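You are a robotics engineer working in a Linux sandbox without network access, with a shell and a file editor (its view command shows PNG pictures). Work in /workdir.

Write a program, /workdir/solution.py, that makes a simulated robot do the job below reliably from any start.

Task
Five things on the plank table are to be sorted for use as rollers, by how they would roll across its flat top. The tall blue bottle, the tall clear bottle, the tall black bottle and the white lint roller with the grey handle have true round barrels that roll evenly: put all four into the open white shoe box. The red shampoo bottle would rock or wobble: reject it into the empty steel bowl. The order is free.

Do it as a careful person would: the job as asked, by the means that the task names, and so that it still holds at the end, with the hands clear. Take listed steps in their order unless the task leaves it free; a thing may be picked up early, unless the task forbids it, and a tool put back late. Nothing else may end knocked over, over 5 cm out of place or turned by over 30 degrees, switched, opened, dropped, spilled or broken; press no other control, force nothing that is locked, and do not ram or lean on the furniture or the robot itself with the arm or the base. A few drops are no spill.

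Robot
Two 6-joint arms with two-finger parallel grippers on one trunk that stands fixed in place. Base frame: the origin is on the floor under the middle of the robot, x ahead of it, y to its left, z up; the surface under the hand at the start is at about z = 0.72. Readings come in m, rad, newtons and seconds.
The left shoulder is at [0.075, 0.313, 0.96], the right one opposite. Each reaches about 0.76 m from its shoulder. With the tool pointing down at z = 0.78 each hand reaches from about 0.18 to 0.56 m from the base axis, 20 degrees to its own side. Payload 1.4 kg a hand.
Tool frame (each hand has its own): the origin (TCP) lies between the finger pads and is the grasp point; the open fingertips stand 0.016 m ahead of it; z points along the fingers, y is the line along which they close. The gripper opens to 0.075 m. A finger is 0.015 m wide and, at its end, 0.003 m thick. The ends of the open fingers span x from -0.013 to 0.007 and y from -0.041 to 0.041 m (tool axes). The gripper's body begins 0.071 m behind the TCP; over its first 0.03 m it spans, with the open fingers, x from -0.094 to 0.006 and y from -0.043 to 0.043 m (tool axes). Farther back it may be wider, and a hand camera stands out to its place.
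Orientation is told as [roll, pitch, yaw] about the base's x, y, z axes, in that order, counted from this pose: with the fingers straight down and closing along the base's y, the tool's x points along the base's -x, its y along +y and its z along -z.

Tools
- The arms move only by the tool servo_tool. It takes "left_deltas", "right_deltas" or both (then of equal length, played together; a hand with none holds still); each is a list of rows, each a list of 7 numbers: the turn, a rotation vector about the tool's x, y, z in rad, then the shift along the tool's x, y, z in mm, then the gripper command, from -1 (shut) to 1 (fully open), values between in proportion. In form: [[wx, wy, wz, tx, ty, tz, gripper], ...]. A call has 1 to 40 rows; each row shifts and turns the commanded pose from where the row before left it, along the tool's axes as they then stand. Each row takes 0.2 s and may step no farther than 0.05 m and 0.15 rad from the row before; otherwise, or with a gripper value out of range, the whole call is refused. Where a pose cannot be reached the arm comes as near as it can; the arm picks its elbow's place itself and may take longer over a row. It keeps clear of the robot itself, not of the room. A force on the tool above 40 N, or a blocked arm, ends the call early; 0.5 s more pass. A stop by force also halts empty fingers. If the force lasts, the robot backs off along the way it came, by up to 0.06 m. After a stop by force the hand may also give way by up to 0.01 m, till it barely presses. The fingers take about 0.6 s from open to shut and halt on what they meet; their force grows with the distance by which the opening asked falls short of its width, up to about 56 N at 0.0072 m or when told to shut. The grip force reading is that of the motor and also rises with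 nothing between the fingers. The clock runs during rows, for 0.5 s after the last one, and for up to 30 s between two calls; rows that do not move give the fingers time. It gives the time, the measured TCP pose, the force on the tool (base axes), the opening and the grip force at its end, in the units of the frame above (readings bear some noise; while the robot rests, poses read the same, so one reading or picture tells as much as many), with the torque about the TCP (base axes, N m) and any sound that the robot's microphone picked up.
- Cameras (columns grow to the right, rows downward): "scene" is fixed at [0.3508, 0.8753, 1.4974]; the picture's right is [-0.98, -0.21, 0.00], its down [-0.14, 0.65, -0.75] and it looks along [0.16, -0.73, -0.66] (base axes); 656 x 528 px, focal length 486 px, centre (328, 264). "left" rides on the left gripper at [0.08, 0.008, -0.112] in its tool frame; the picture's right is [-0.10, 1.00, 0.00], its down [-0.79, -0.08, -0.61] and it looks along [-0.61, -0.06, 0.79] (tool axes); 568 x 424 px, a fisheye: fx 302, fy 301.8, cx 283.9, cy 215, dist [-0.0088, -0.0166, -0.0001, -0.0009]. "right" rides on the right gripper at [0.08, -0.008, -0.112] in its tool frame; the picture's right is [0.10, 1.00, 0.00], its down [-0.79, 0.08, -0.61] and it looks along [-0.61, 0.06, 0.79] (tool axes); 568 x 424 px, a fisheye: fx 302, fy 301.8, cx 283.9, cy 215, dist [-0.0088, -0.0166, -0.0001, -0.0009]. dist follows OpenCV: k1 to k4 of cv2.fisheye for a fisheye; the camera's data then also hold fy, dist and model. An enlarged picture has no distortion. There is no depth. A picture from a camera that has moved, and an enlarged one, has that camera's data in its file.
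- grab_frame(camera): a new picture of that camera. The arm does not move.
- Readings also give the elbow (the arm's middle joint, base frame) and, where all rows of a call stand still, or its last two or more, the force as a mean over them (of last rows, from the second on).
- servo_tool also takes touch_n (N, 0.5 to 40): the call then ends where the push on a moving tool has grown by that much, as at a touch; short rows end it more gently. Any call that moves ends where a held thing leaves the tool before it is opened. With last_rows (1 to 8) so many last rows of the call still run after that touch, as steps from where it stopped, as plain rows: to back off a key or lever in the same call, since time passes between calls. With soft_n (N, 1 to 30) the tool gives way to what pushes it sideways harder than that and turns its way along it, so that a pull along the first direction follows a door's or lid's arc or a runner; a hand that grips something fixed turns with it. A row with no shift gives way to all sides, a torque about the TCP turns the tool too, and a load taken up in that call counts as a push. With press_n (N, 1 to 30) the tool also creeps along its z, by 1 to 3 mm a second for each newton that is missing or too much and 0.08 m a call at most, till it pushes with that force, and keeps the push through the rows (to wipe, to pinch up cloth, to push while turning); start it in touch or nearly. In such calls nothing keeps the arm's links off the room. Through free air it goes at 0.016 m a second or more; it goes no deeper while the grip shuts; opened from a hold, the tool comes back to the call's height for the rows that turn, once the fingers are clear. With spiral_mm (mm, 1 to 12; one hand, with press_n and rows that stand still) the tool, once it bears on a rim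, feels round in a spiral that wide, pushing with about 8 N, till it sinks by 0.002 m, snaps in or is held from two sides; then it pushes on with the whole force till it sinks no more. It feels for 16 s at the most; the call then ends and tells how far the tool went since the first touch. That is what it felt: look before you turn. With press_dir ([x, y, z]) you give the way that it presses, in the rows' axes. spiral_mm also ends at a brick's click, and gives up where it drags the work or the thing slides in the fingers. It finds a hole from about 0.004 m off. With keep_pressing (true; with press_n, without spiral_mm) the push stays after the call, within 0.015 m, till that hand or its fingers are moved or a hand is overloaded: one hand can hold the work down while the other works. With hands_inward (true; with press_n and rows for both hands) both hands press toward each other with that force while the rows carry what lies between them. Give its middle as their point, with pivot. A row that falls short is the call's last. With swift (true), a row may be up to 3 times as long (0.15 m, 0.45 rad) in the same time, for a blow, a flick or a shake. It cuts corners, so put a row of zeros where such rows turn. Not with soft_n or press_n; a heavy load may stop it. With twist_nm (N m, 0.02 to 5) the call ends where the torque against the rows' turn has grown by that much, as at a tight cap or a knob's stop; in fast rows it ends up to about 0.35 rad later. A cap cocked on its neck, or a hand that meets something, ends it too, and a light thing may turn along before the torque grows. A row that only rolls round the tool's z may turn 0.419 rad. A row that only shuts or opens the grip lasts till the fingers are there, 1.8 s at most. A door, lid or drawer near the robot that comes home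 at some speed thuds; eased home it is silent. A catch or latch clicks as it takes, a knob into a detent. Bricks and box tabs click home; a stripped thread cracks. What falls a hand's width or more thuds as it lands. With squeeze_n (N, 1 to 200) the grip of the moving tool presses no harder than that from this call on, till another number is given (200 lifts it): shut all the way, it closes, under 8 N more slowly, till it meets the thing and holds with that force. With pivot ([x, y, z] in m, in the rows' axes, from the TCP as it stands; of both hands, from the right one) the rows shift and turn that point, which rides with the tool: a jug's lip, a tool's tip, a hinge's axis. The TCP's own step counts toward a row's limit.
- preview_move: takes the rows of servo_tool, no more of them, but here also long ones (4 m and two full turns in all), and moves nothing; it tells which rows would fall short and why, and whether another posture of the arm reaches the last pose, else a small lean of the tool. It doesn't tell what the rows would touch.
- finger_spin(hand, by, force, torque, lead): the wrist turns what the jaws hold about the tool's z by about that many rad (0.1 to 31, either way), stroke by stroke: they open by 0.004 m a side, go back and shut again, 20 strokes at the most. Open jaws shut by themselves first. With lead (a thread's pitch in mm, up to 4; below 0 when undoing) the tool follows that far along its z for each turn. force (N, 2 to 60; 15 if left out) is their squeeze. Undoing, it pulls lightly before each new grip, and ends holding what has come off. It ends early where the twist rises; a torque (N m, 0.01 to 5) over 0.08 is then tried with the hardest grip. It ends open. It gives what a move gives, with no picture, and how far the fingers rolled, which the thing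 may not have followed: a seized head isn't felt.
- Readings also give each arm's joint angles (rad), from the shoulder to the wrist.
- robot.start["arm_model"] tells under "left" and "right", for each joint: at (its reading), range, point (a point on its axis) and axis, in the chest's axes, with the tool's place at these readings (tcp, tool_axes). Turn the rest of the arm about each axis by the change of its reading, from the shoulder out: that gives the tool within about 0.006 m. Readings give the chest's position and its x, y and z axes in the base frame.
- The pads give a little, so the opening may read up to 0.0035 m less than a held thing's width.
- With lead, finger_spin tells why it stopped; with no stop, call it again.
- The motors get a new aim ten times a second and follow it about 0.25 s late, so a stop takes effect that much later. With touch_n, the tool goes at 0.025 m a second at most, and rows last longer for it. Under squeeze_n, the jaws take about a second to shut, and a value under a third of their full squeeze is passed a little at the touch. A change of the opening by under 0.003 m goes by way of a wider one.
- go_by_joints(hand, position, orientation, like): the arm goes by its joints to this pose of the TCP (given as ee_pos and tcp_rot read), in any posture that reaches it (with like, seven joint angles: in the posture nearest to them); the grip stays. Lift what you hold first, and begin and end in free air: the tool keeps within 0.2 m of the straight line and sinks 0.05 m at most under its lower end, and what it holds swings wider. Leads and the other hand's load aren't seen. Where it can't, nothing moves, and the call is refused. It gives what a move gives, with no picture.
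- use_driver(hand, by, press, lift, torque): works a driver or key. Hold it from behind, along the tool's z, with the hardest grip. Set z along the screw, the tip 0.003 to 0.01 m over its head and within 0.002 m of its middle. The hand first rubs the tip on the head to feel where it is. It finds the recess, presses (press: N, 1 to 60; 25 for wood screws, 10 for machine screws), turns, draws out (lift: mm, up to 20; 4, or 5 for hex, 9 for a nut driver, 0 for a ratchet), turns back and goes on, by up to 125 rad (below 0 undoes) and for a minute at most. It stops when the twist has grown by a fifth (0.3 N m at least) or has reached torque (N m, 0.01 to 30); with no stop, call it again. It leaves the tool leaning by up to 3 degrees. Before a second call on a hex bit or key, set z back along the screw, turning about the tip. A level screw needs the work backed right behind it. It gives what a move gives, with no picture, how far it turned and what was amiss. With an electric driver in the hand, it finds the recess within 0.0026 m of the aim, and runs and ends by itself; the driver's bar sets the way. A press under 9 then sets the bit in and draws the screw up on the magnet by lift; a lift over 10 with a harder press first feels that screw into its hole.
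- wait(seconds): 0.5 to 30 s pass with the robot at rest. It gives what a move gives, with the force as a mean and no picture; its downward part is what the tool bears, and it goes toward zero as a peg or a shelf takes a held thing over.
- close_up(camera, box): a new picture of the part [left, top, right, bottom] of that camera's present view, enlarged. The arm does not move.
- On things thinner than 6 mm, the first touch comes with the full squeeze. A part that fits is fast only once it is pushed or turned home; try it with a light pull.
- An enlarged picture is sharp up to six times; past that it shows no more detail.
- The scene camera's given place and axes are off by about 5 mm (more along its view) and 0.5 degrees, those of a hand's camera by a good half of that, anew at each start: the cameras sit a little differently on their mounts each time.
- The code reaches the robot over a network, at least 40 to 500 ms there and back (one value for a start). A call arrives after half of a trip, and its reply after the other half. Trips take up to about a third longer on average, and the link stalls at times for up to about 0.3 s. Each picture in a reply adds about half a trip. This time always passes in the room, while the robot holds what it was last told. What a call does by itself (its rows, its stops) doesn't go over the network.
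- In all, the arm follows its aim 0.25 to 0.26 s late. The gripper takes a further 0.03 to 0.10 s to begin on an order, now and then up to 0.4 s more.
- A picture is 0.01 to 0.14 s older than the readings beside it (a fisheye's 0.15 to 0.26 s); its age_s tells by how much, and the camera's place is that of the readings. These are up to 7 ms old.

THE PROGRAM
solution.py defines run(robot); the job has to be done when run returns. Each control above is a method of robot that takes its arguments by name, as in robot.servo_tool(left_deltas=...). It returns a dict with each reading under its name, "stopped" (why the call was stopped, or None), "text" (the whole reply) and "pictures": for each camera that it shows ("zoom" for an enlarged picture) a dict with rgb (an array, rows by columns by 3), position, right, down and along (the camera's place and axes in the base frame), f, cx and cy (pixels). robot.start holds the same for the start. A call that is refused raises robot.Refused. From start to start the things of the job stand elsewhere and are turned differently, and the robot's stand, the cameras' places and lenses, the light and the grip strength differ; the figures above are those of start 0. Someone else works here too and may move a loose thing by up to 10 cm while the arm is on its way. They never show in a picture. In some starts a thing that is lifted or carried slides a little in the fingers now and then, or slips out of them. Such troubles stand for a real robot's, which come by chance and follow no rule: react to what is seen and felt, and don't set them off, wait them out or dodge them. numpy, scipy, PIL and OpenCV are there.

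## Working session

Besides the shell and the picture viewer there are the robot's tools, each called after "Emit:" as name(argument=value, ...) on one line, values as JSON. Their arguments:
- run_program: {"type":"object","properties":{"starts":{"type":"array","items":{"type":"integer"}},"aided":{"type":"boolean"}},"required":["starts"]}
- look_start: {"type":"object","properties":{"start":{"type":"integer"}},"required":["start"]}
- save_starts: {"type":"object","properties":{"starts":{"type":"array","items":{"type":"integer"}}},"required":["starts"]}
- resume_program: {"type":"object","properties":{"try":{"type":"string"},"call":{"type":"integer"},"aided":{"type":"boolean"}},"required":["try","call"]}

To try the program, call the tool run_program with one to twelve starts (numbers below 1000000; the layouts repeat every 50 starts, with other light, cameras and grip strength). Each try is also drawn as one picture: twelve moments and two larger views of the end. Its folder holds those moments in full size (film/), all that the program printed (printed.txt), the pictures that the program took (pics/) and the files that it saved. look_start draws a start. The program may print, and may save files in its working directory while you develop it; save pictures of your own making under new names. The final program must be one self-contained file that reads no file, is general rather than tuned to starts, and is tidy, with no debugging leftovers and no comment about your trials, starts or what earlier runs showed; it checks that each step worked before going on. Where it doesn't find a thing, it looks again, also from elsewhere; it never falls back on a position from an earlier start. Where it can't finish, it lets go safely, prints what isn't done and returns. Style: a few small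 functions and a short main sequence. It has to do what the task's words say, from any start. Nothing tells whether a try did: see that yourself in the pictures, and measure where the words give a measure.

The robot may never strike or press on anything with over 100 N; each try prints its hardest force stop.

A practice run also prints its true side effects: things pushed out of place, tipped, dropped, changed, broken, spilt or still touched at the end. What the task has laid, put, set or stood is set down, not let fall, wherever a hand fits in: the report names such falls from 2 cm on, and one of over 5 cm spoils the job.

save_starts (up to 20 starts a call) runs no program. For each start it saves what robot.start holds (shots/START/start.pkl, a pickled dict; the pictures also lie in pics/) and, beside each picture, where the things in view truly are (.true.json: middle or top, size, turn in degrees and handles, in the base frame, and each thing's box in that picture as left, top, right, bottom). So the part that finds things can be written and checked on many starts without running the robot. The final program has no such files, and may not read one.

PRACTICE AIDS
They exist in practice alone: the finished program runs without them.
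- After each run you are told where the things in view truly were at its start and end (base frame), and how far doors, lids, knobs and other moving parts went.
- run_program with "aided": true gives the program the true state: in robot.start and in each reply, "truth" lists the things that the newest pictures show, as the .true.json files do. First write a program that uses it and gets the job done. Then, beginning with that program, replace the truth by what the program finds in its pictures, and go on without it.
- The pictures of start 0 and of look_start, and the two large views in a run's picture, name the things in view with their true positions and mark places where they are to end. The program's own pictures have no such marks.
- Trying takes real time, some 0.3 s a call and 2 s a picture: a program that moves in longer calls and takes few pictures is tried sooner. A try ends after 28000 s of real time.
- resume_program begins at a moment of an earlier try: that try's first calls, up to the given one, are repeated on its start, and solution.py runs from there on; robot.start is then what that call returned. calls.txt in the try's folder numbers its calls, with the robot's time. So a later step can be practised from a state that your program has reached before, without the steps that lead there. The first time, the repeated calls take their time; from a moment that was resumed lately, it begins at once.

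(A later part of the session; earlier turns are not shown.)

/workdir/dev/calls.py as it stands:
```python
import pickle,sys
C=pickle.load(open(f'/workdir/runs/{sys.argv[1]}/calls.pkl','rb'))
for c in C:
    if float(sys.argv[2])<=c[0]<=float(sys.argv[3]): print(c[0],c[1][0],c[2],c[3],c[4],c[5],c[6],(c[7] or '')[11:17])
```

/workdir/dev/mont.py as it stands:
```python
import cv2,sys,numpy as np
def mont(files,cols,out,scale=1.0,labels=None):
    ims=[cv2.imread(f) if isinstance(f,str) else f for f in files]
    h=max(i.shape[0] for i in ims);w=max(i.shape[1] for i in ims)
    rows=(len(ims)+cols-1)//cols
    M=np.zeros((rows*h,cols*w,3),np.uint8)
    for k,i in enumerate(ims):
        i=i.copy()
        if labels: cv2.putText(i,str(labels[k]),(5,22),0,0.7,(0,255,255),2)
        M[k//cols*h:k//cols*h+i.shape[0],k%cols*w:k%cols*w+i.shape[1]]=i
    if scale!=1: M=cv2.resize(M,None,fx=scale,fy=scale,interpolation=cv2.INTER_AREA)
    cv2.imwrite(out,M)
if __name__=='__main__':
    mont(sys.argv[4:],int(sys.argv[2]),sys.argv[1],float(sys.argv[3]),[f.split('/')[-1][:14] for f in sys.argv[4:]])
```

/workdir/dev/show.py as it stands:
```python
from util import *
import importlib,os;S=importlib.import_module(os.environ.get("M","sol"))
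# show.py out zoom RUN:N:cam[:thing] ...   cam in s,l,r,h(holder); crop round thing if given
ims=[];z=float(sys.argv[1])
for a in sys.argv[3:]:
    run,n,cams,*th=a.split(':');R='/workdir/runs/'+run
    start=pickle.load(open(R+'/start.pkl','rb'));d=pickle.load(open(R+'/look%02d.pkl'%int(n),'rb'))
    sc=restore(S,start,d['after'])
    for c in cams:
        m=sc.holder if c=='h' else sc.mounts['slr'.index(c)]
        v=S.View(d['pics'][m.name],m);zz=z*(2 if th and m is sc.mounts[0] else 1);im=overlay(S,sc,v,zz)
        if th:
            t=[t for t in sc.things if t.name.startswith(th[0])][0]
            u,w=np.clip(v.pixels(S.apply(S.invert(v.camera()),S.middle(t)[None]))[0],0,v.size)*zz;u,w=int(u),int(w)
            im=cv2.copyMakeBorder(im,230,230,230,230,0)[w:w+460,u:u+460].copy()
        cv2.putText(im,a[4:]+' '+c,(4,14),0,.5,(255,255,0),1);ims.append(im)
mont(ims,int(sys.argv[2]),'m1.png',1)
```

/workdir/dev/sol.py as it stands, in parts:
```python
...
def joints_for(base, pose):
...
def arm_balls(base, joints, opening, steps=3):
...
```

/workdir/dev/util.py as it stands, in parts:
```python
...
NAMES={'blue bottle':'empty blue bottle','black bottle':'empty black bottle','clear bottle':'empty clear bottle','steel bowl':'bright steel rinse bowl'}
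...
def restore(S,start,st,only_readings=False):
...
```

```bash
cd /workdir/dev; for s in 100 111 101 102 113; do echo == $s; grep -v "GRASP\| L[0-9][0-9] \|TRAVEL" ../runs/018_start$s/dev.txt | cut -c1-150; done; python3 - <<'EOF'
from util import *
import glob
for s in (100,101,102,104,108,111,113,116):
    for f in sorted(glob.glob(f'/workdir/runs/018_start{s}/look*.pkl')):
        d=pickle.load(open(f,'rb'))
        if d['tag']=='abandon':
            b=d['before'];nm=[k for k,v in b['poses'].items() if v is None]
            h=b['mounts'][b['holder']]['reading'][:3,3]
            nx=pickle.load(open(f[:-6]+'%02d.pkl'%(int(f[-6:-4])+1),'rb'))
            for n in nm:
                o=d['truth'].get(NAMES.get(n,n));o2=nx['truth'].get(NAMES.get(n,n))
                print(s,f[-6:-4],n[:5],'hand',h.round(2),'edge %.2f'%b['table'][0],o and (o['centre'],o['tilt']),o2 and (o2['centre'],o2['tilt'],o2['yaw']))
EOF
```

```text
== 100
  8.7 MOVE red shampoo bottle right merit 24 h 0.138 gamma 55 
 46.1 HACK drop red shampoo bottle 0.53
 53.4 SETBACK hack: let go
 59.8 MOVE red shampoo bottle right merit 24 h 0.138 gamma 55 
107.8 RELEASE red shampoo bottle at [ 521. -330.  725.] tilt 1.1 w 0.0286
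114.4 MOVE clear bottle left merit 22 h 0.187 gamma 10 
155.2 SETBACK the lint roller is not where it was
166.9 MOVE clear bottle left merit 22 h 0.187 gamma 25 
233.1 RELEASE clear bottle at [717. 222. 723.] tilt 1.2 w 0.0301
242.3 MOVE black bottle left merit 19 h 0.208 gamma 40 
302.5 RELEASE black bottle at [595. 191. 723.] tilt 2.4 w 0.0304
309.9 MOVE blue bottle left merit 15 h 0.227 gamma 25 
316.9 SETBACK the lint roller is not where it was
322.2 MOVE blue bottle left merit 15 h 0.227 gamma 25 
342.8 HACK drop blue bottle 0.52
351.1 SETBACK hack: let go
392.9 MOVE lint roller left merit 17 h 0.068 gamma 155 staged
464.5 RELEASE lint roller at [631. 366. 747.] tilt 90.4 w 0.0508
509.7 MOVE lint roller left merit 19 h 0.175 gamma 25 
586.0 RELEASE lint roller at [654. 255. 723.] tilt 1.8 w 0.0297
751.1 END real 1349s cpu 310s
== 111
  9.5 MOVE red shampoo bottle right merit 24 h 0.138 gamma 55 
 49.7 STOP stopped in row 2 (right hand): the force on the tool passed its limit at 40 N (the readings are from after the stop); the commanded pose is
 51.2 SETBACK the right hand has lost its load
 58.3 MOVE red shampoo bottle right merit 24 h 0.138 gamma 55 
 80.3 HACK drop red shampoo bottle 0.58
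 88.3 SETBACK hack: let go
 94.7 MOVE red shampoo bottle right merit 24 h 0.138 gamma 55 
141.2 RELEASE red shampoo bottle at [ 522. -397.  725.] tilt 0.3 w 0.0284
148.4 MOVE clear bottle left merit 15 h 0.187 gamma 25 
211.1 RELEASE clear bottle at [691. 101. 722.] tilt 2.3 w 0.0299
222.4 MOVE black bottle left merit 23 h 0.207 gamma 25 
282.9 RELEASE black bottle at [658.  16. 723.] tilt 2.1 w 0.0302
292.7 MOVE blue bottle left merit 21 h 0.227 gamma 25 
313.2 HACK drop blue bottle 0.62
320.3 SETBACK hack: let go
361.3 MOVE lint roller left merit 19 h 0.175 gamma -20 staged
417.2 RELEASE lint roller at [522. 263. 745.] tilt 89.8 w 0.0294
461.5 MOVE lint roller left merit 23 h 0.175 gamma 10 
468.8 SETBACK the lint roller is not where it was
516.8 MOVE lint roller left merit 20 h 0.062 gamma -5 staged
572.4 RELEASE lint roller at [578. 351. 746.] tilt 90.2 w 0.0508
619.6 MOVE lint roller left merit 23 h 0.175 gamma 10 
690.8 RELEASE lint roller at [652. 170. 722.] tilt 1.2 w 0.0291
837.8 END real 1452s cpu 326s
== 101
 10.5 MOVE red shampoo bottle right merit 23 h 0.138 gamma 40 
 50.5 HACK drop red shampoo bottle 0.61
 59.7 SETBACK hack: let go
 69.7 MOVE clear bottle left merit 21 h 0.187 gamma 10 
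145.3 RELEASE clear bottle at [683.  14. 723.] tilt 1.1 w 0.0302
156.6 MOVE black bottle left merit 19 h 0.207 gamma 10 
237.2 RELEASE black bottle at [714. 122. 724.] tilt 1.6 w 0.0302
246.1 MOVE blue bottle left merit 16 h 0.227 gamma 10 
273.3 HACK drop blue bottle 0.45
283.3 SETBACK hack: let go
293.7 MOVE blue bottle left merit 16 h 0.227 gamma 10 
354.7 RELEASE blue bottle at [657. -52. 724.] tilt 1.4 w 0.0302
363.8 MOVE lint roller left merit 14 h 0.176 gamma 40 
422.5 RELEASE lint roller at [651. 145. 723.] tilt 2.4 w 0.0295
430.4 END real 899s cpu 167s
== 102
 10.2 MOVE red shampoo bottle right merit 24 h 0.137 gamma 25 
 73.5 HACK drop red shampoo bottle 0.54
 84.3 SETBACK hack: let go
 94.2 MOVE red shampoo bottle right merit 24 h 0.138 gamma 55 
158.6 RELEASE red shampoo bottle at [ 584. -400.  725.] tilt 0.5 w 0.0285
166.9 MOVE clear bottle left merit 21 h 0.187 gamma 10 
247.5 RELEASE clear bottle at [704.  83. 722.] tilt 1.0 w 0.0305
257.8 MOVE black bottle right merit 18 h 0.207 gamma 10 
297.6 HACK drop black bottle 0.60
307.8 SETBACK hack: let go
318.6 MOVE black bottle right merit 18 h 0.207 gamma 10 
390.7 RELEASE black bottle at [703.   0. 722.] tilt 0.8 w 0.0306
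401.0 MOVE blue bottle left merit 21 h 0.227 gamma 10 
466.9 RELEASE blue bottle at [734. 190. 724.] tilt 0.8 w 0.0302
476.5 MOVE lint roller left merit 17 h 0.180 gamma 140 staged
487.6 SETBACK the lint roller is not where it was
499.8 MOVE lint roller left merit 18 h 0.068 gamma 155 staged
561.8 RELEASE lint roller at [650. 343. 746.] tilt 90.4 w 0.0508
571.7 MOVE lint roller left merit 20 h 0.175 gamma 25 
652.1 RELEASE lint roller at [668. 149. 724.] tilt 0.5 w 0.026
661.2 END real 1128s cpu 176s
== 113
 10.5 MOVE red shampoo bottle right merit 24 h 0.138 gamma 40 
 56.4 HACK drop red shampoo bottle 0.50
 64.7 SETBACK hack: let go
 73.5 MOVE red shampoo bottle right merit 22 h 0.142 gamma 125 
103.7 STOP stopped in row 24 (right hand): the held thing left the tool; the commanded pose is now the measured one
103.7 SETBACK stopped in row 24 (right hand): the held thing left the tool; the commanded pose is now the measured one
114.5 MOVE black bottle right merit 22 h 0.207 gamma 10 
162.3 HACK drop black bottle 0.47
169.3 SETBACK hack: let go
179.0 MOVE red shampoo bottle right merit 15 h 0.137 gamma 10 
227.1 RELEASE red shampoo bottle at [ 546. -392.  725.] tilt 1.6 w 0.0286
235.5 MOVE clear bottle left merit 19 h 0.187 gamma 25 
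301.4 RELEASE clear bottle at [657.  97. 723.] tilt 1.4 w 0.0299
309.6 MOVE black bottle right merit 23 h 0.207 gamma 25 
365.2 RELEASE black bottle at [654. -28. 723.] tilt 1.2 w 0.0303
373.5 MOVE blue bottle left merit 15 h 0.227 gamma 25 
427.7 RELEASE blue bottle at [630.  29. 723.] tilt 2.7 w 0.0299
435.7 MOVE lint roller left merit 16 h 0.062 gamma -5 staged
485.1 RELEASE lint roller at [510. 192. 746.] tilt 90.0 w 0.051
494.5 MOVE lint roller left merit 17 h 0.175 gamma 10 
553.1 RELEASE lint roller at [618. 164. 720.] tilt 1.3 w 0.0292
561.3 END real 1112s cpu 206s
100 04 red s hand [ 0.5  -0.21  0.96] edge 0.40 ([0.461, -0.154, 0.794], 0) ([0.461, -0.154, 0.794], 0, 143.0)
100 33 blue  hand [0.46 0.13 1.08] edge 0.40 ([0.346, 0.073, 0.045], 101) ([0.316, 0.066, 0.03], 90, -5.0)
101 04 red s hand [ 0.59 -0.32  0.96] edge 0.44 ([0.55, -0.374, 0.774], 75) ([0.55, -0.374, 0.774], 75, 6.0)
101 22 blue  hand [0.54 0.04 1.07] edge 0.44 ([0.506, 0.073, 0.839], 0) ([0.506, 0.074, 0.839], 0, -110.0)
102 05 red s hand [ 0.61 -0.27  0.99] edge 0.44 ([0.604, -0.24, 0.794], 0) ([0.604, -0.24, 0.794], 0, 153.0)
102 24 black hand [0.59 0.03 1.11] edge 0.44 ([0.581, 0.022, 0.829], 0) ([0.581, 0.022, 0.829], 0, -75.0)
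104 05 red s hand [ 0.49 -0.25  0.98] edge 0.36 ([0.366, -0.29, 0.753], 91) ([0.366, -0.29, 0.753], 91, -66.0)
108 04 red s hand [ 0.59 -0.18  0.97] edge 0.45 ([0.585, -0.123, 0.794], 0) ([0.585, -0.123, 0.794], 0, -43.0)
108 21 black hand [0.53 0.04 1.09] edge 0.45 ([0.53, 0.024, 0.797], 58) ([0.53, 0.024, 0.797], 58, -82.0)
111 03 red s hand [ 0.45 -0.1   0.93] edge 0.41 ([0.453, -0.092, 0.794], 0) ([0.453, -0.092, 0.794], 0, -20.0)
111 08 red s hand [ 0.51 -0.26  0.97] edge 0.41 ([0.487, -0.248, 0.794], 0) ([0.487, -0.248, 0.794], 0, -41.0)
111 31 blue  hand [0.59 0.2  1.14] edge 0.41 ([0.288, -0.323, 0.03], 90) ([0.413, -0.474, 0.03], 90, -50.0)
113 04 red s hand [ 0.56 -0.3   0.98] edge 0.41 ([0.436, -0.287, 0.754], 90) ([0.436, -0.287, 0.754], 90, 109.0)
113 09 red s hand [ 0.5  -0.3   0.96] edge 0.41 ([0.455, -0.164, 0.754], 90) ([0.455, -0.164, 0.754], 90, 17.0)
113 15 black hand [ 0.53 -0.03  1.11] edge 0.41 ([0.515, -0.069, 0.829], 0) ([0.515, -0.069, 0.829], 0, 145.0)
116 05 red s hand [ 0.49 -0.41  0.95] edge 0.36 ([0.436, -0.214, 0.754], 90) ([0.436, -0.214, 0.754], 90, -160.0)
116 10 blue  hand [0.54 0.06 1.12] edge 0.36 ([0.479, 0.118, 0.75], 90) ([0.479, 0.118, 0.75], 90, 11.0)
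116 15 red s hand [ 0.4  -0.15  0.82] edge 0.36 ([0.464, -0.199, 0.753], 90) ([0.464, -0.199, 0.753], 90, -156.0)
116 25 lint  hand [0.43 0.39 0.81] edge 0.36 ([0.456, 0.348, 0.746], 0) ([0.456, 0.348, 0.746], 0, -62.0)
```

```bash
cd /workdir/dev; export OMP_NUM_THREADS=1; python3 show.py 1 3 018_start108:22:slr 018_start116:16:slr
```

```text
(no output)
```

View /workdir/dev/m1.png

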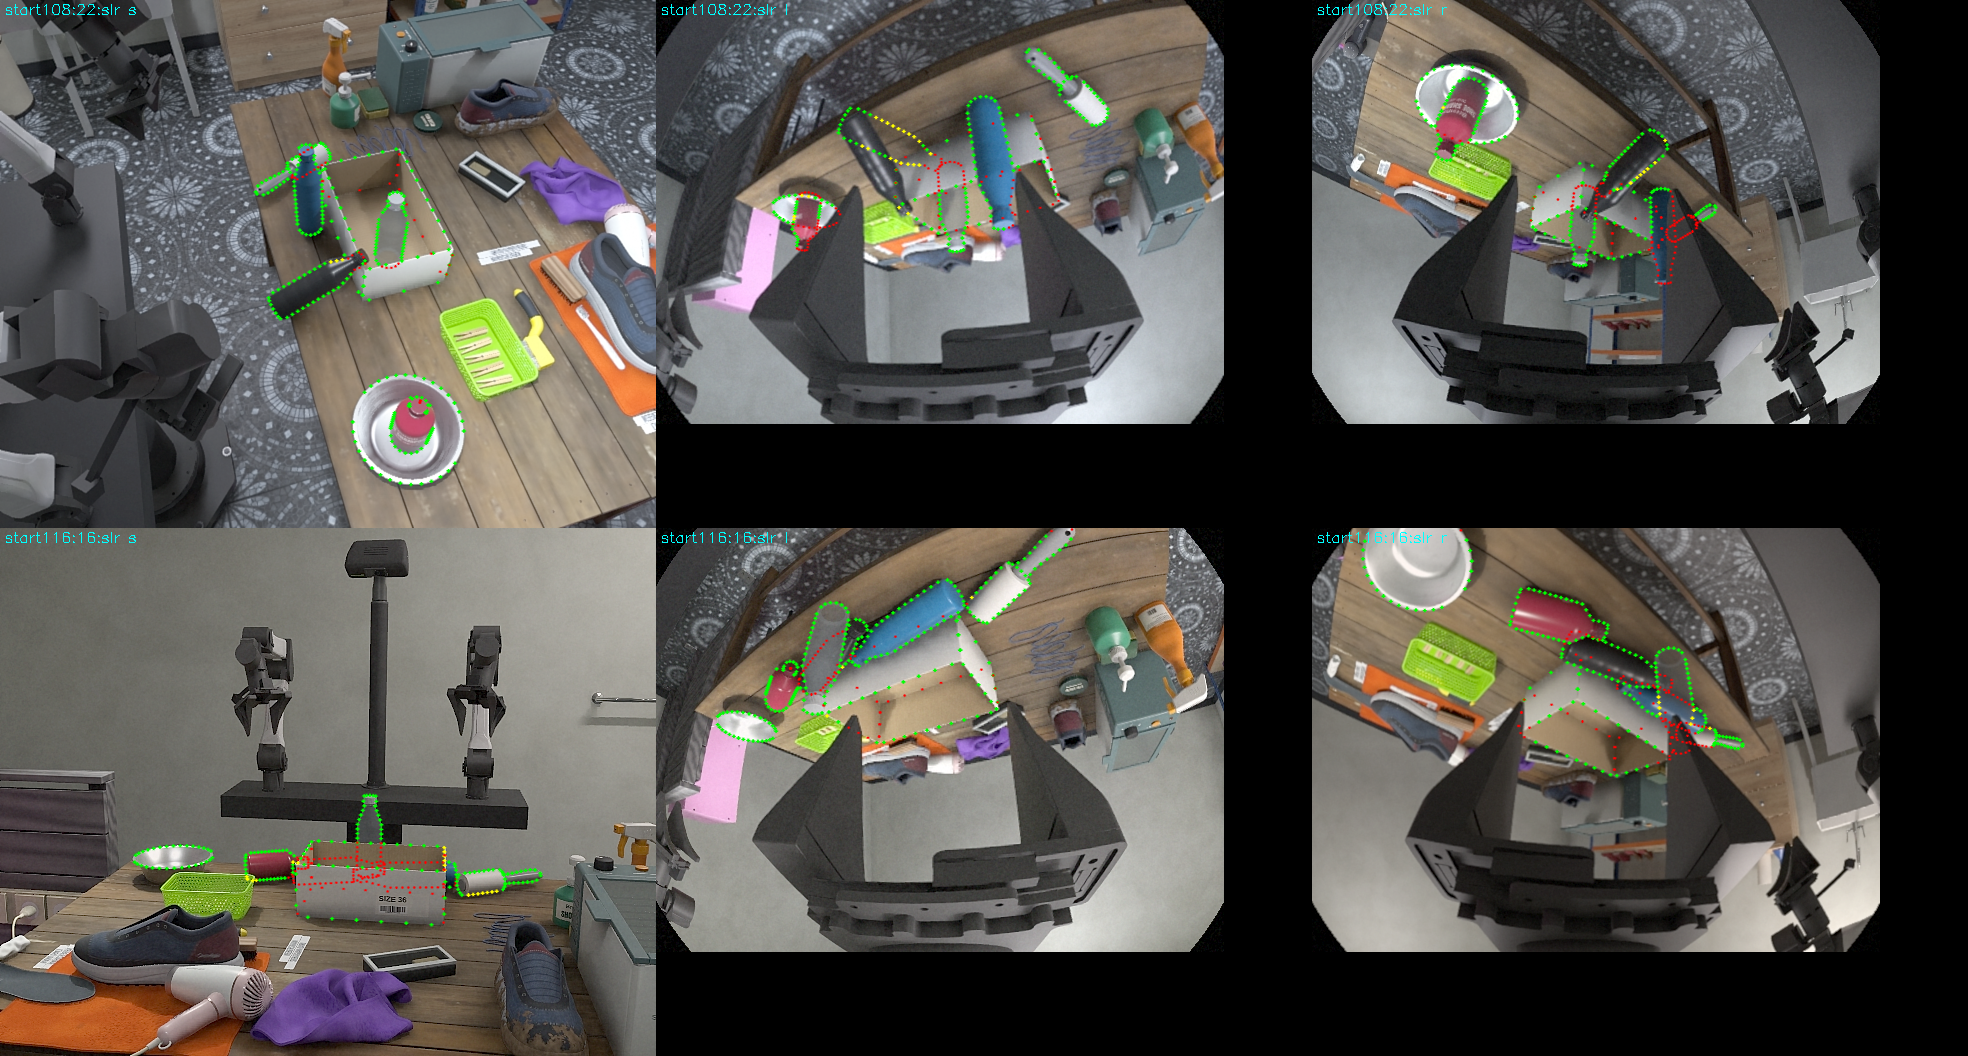

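```bash
cd /workdir/dev; export OMP_NUM_THREADS=1; python3 calls.py 018_start111 40 59; grep "GRASP" ../runs/018_start111/dev.txt | head -2; python3 - <<'EOF'
import pickle
C=pickle.load(open('/workdir/runs/018_start111/calls.pkl','rb'))
for c in C:
    if 49<c[0]<50: print(c[8][:900])
EOF
echo; python3 calls.py 018_start116 215 225; echo; python3 calls.py 018_start116 368 378; echo; python3 calls.py 018_start113 90 105;  echo; python3 calls.py 018_start113 192 228; echo;  python3 calls.py 018_start104 76 96; grep " L[0-9][0-9] " ../runs/018_start113/dev.txt | sed -n '6,11p;17,24p' | cut -c1-70
```

```text
41.2 r 4 None [0.4121, -0.1193, 0.9205] 0.064 [1.0, -0.3, 1.2] 
42.6 r 4 None [0.4233, -0.1138, 0.8952] 0.064 [-2.9, -1.9, -0.2] 
44.0 r 4 None [0.4151, -0.1159, 0.9129] 0.064 [1.9, 0.7, -1.1] 
45.6 r 5 None [0.4447, -0.1011, 0.8589] 0.064 [-3.7, -1.5, 0.7] 
49.7 r 2 None [0.4513, -0.0963, 0.8653] 0.0285 [3.8, 1.8, 0.5] row 2 
51.2 r 5 None [0.4478, -0.0984, 0.9317] 0.0 [2.1, 0.2, -2.7] 
58.3 r 17 None [0.2807, -0.2804, 1.068] 0.075 [1.2, 0.9, -1.4] 
 45.6 GRASP off [ 2.2  0.9 -0.4] rot 3
 74.3 GRASP off [ 1.   1.4 -0.5] rot 7
t: 49.7
left_ee_pos: [0.2798, 0.2816, 1.0687]
left_tcp_rot: [0.005, -0.442, -0.433]
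left_wrist_force: [-0.8, 0.6, 0.3]
left_mean force: [1.09, 0.53, 1.33]
left_moment: [0.02, 0.03, 0.01]
left_gripper_width: 0.075
left_grasp_force: 0.0
left_joint angles: [0.033, -0.353, 0.0, 1.765, 1.318, 1.408, -0.365]
left_elbow: [-0.0109, 0.302, 1.208]
right_ee_pos: [0.4513, -0.0963, 0.8653]
right_tcp_rot: [0.049, -0.649, 0.368]
right_wrist_force: [3.8, 1.8, 0.5]
right_mean force: [-3.2, -1.24, 1.9]
right_moment: [-0.01, 0.04, 0.03]
right_gripper_width: 0.0285
right_grasp_force: 53.7
right_joint angles: [0.478, 0.353, 0.0, 1.976, 0.162, 1.588, 0.087]
right_elbow: [0.1589, -0.2489, 1.2082]
right joints allow a turn about the tool's z of: [1.92, -2.094]
chest position: [-0.0, -0.0, 0.9599]
chest axes: [[1.0, 0.0, 0.0], [0.0, 1.0, 0.0], [0.0, 0.0, 1.0]]
stops so far: 1, the hardest at 40 N
stopped in row 

216.3 r 5 None [0.4066, -0.1521, 0.7518] 0.064 [-0.2, 0.0, 0.5] 
221.0 r 2 None [0.4069, -0.1517, 0.7515] 0.0281 [-2.5, -0.2, 2.1] 
223.2 r 5 None [0.4042, -0.1515, 0.822] 0.0 [-0.5, -0.4, 0.4] row 5 

369.5 l 5 None [0.4333, 0.3958, 0.7474] 0.062 [-0.1, 0.9, 1.6] 
374.4 l 2 None [0.4332, 0.3954, 0.7472] 0.0295 [-0.5, 0.2, 1.5] 
376.2 l 5 None [0.4292, 0.3924, 0.8132] 0.0 [-1.2, -0.1, -0.9] 

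90.0 r 5 None [0.3671, -0.3135, 0.7581] 0.0636 [-0.9, -0.9, 2.5] 
93.7 r 2 None [0.3682, -0.3127, 0.7579] 0.0286 [-2.2, -0.1, 3.1] 
95.3 r 5 None [0.3544, -0.3104, 0.8199] 0.0286 [0.7, -0.6, -5.6] 
103.7 r 37 None [0.503, -0.3035, 0.9618] 0.0 [2.7, -2.1, 0.3] row 24

192.2 r 4 None [0.4058, -0.0956, 0.8017] 0.0639 [-2.7, -2.0, 1.5] 
193.6 r 4 None [0.3981, -0.0957, 0.8153] 0.0639 [0.7, -0.1, -2.2] 
195.2 r 5 None [0.4305, -0.0963, 0.7638] 0.0639 [-2.7, -1.9, 1.5] 
198.9 r 2 None [0.4306, -0.0963, 0.7634] 0.0286 [-2.7, -1.7, 1.5] 
200.5 r 5 None [0.4241, -0.0966, 0.8233] 0.0286 [0.1, 0.8, -5.1] 
210.0 r 29 None [0.5232, -0.392, 0.9534] 0.0286 [0.5, 0.3, -0.5] 
213.8 r 4 20 [0.53, -0.3938, 0.9467] 0.0286 [-0.6, 0.5, 0.4] 
216.2 r 9 20 [0.5295, -0.3932, 0.9192] 0.0286 [0.4, 1.5, 1.0] 
221.5 r 10 20 [0.5295, -0.3926, 0.8928] 0.0286 [1.0, 0.8, 0.0] 
222.9 r 4 None [0.5292, -0.3931, 0.8869] 0.0286 [-0.3, 0.3, 1.0] 
224.3 r 4 None [0.5292, -0.3921, 0.8798] 0.0286 [-0.9, 0.2, 0.6] 
225.7 r 4 None [0.5294, -0.3927, 0.8767] 0.0286 [0.1, 0.4, 1.0] 
227.1 r 4 None [0.5305, -0.393, 0.8768] 0.0286 [-1.9, 0.4, 2.6] 

76.5 r 16 None [0.2754, -0.3164, 0.819] 0.0637 [1.1, -1.7, 1.7] 
81.6 r 4 None [0.2747, -0.3172, 0.8183] 0.0637 [0.0, 0.0, 0.7] 
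82.6 r 4 None [0.2804, -0.3177, 0.8092] 0.0637 [-1.1, 0.0, 1.8] 
84.0 r 4 None [0.2752, -0.3183, 0.8147] 0.0637 [3.5, 0.0, -2.8] 
84.8 r 5 None [0.2776, -0.3179, 0.8102] 0.0637 [-0.2, 0.3, 2.9] 
89.0 r 4 None [0.2747, -0.3192, 0.8149] 0.0637 [2.5, 1.7, -1.7] 
90.0 r 5 None [0.2772, -0.3187, 0.8098] 0.0637 [0.9, 1.4, 2.2] 
94.8 r 4 None [0.2714, -0.3204, 0.8127] 0.0637 [0.8, -0.3, -1.4] 
95.8 r 5 None [0.2753, -0.3207, 0.8074] 0.0637 [-1.5, 0.6, 1.9] 
 73.5 L05 survey 2s blu 0,0,1 2.3/94|red -1,-2,0 2.8/79|ste 1,-1,0 2.9
 81.9 L06 take 2s blu 0,0,1 2.8/91|red -1,-1,0 2.8/75|ste 1,0,0 2.4/89
 90.0 L07 reach_ 2s blu 0,0,1 2.8/91|red -1,0,0 2.0/70|ste 1,0,0 2.2/8
 95.3 L08 put 2s blu 0,0,1 2.8/92|red -4,-1,-4 1.8/66|ste 0,0,0 2.6/93
103.7 L09 abando 4s blu 0,0,1 1.8/94|red 0,1,0 2.7/86|ste 0,0,0 2.4/95
114.5 L10 survey 2s blu 0,0,1 2.3/93|red 0,1,0 2.8/83|ste 0,0,0 3.0/97
179.0 L16 survey 2s blu 0,0,1 2.3/94|red 0,1,0 2.7/83|ste 0,0,0 2.9/97
187.0 L17 take 2s blu 0,1,1 2.0/92|red 0,2,0 1.7/80|ste 0,1,0 1.1/97|s
195.2 L18 reach_ 2s blu 0,1,1 1.8/95|red 0,2,0 1.4/84|ste 1,1,0 1.2/90
200.5 L19 put 2s blu 0,1,1 1.9/93|red 0,2,0 1.3/81|ste 1,1,0 1.0/98|sh
210.0 L20 put 2s blu 0,1,1 1.8/95|red 0,0,1 2.0/82|ste 1,1,0 1.7/93|sh
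216.2 L21 set_do 2s blu 0,1,1 1.8/95|red 0,0,1 2.0/77|ste 1,1,0 1.7/94
235.5 L22 survey 3s blu 0,1,1 2.3/94|red 1,1,0 2.6/72|ste 1,1,0 2.5/94
252.5 L23 take 2s blu 0,0,1 1.8/91|red 1,1,0 1.8/72|ste 1,1,0 1.7/97|s
```

```bash
cd /workdir/dev; export OMP_NUM_THREADS=1; python3 show.py 1.5 4 018_start113:7:sr:red 018_start113:8:sr:red 018_start116:14:rl:red 018_start104:9:sl:red; python3 - <<'EOF'
from util import *
import sol as S
for s,ns in ((113,(7,8,18,19,20)),(116,(14,))):
  for n in ns:
    d=pickle.load(open(f'/workdir/runs/018_start{s}/look%02d.pkl'%n,'rb'));o=d['truth']['red shampoo bottle'];print(s,n,o['centre'],o['tilt'],o['foot_top_z'])
R='/workdir/runs/018_start104';start=pickle.load(open(R+'/start.pkl','rb'))
for n in (7,8,9,10):
    sc=restore(S,start,pickle.load(open(R+'/look%02d.pkl'%n,'rb'))['after']);a=sc.arms[1]
    q=S.joints_for(a.shoulder,a.reading);B=S.arm_balls(a.shoulder,q,a.width)
    low=B[B[:,2]-B[:,3]<.93];k=np.argsort(low[:,0]-low[:,3])[:4]
    print(n,q.round(2),a.reading[:3,3].round(3),low[k].round(3).tolist())
EOF
```

```text
113 7 [0.436, -0.287, 0.754] 90 [0.708, 0.8]
113 8 [0.422, -0.286, 0.81] 86 [0.758, 0.862]
113 18 [0.455, -0.164, 0.754] 90 [0.709, 0.798]
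113 19 [0.449, -0.164, 0.811] 89 [0.764, 0.858]
113 20 [0.529, -0.388, 0.875] 4 [0.799, 0.951]
116 14 [0.432, -0.216, 0.754] 90 [0.71, 0.798]
7 [ 0.03 -0.31  2.59  0.35 -0.03 -0.41] [ 0.275 -0.316  0.819] [[0.08, -0.299, 0.96, 0.04], [0.151, -0.35, 0.884, 0.021], [0.174, -0.338, 0.894, 0.009], [0.191, -0.329, 0.905, 0.009]]
8 [ 0.02 -0.26  2.61  0.27 -0.03 -0.42] [ 0.278 -0.318  0.81 ] [[0.08, -0.3, 0.96, 0.04], [0.153, -0.351, 0.874, 0.021], [0.176, -0.339, 0.885, 0.009], [0.193, -0.33, 0.895, 0.009]]
9 [ 0.02 -0.26  2.61  0.26 -0.03 -0.42] [ 0.277 -0.319  0.81 ] [[0.08, -0.3, 0.96, 0.04], [0.153, -0.352, 0.874, 0.021], [0.176, -0.34, 0.884, 0.009], [0.192, -0.331, 0.895, 0.009]]
10 [ 0.01 -0.24  2.61  0.26 -0.03 -0.42] [ 0.275 -0.321  0.807] [[0.08, -0.3, 0.96, 0.04], [0.151, -0.353, 0.873, 0.021], [0.174, -0.341, 0.883, 0.009], [0.191, -0.332, 0.894, 0.009]]
```

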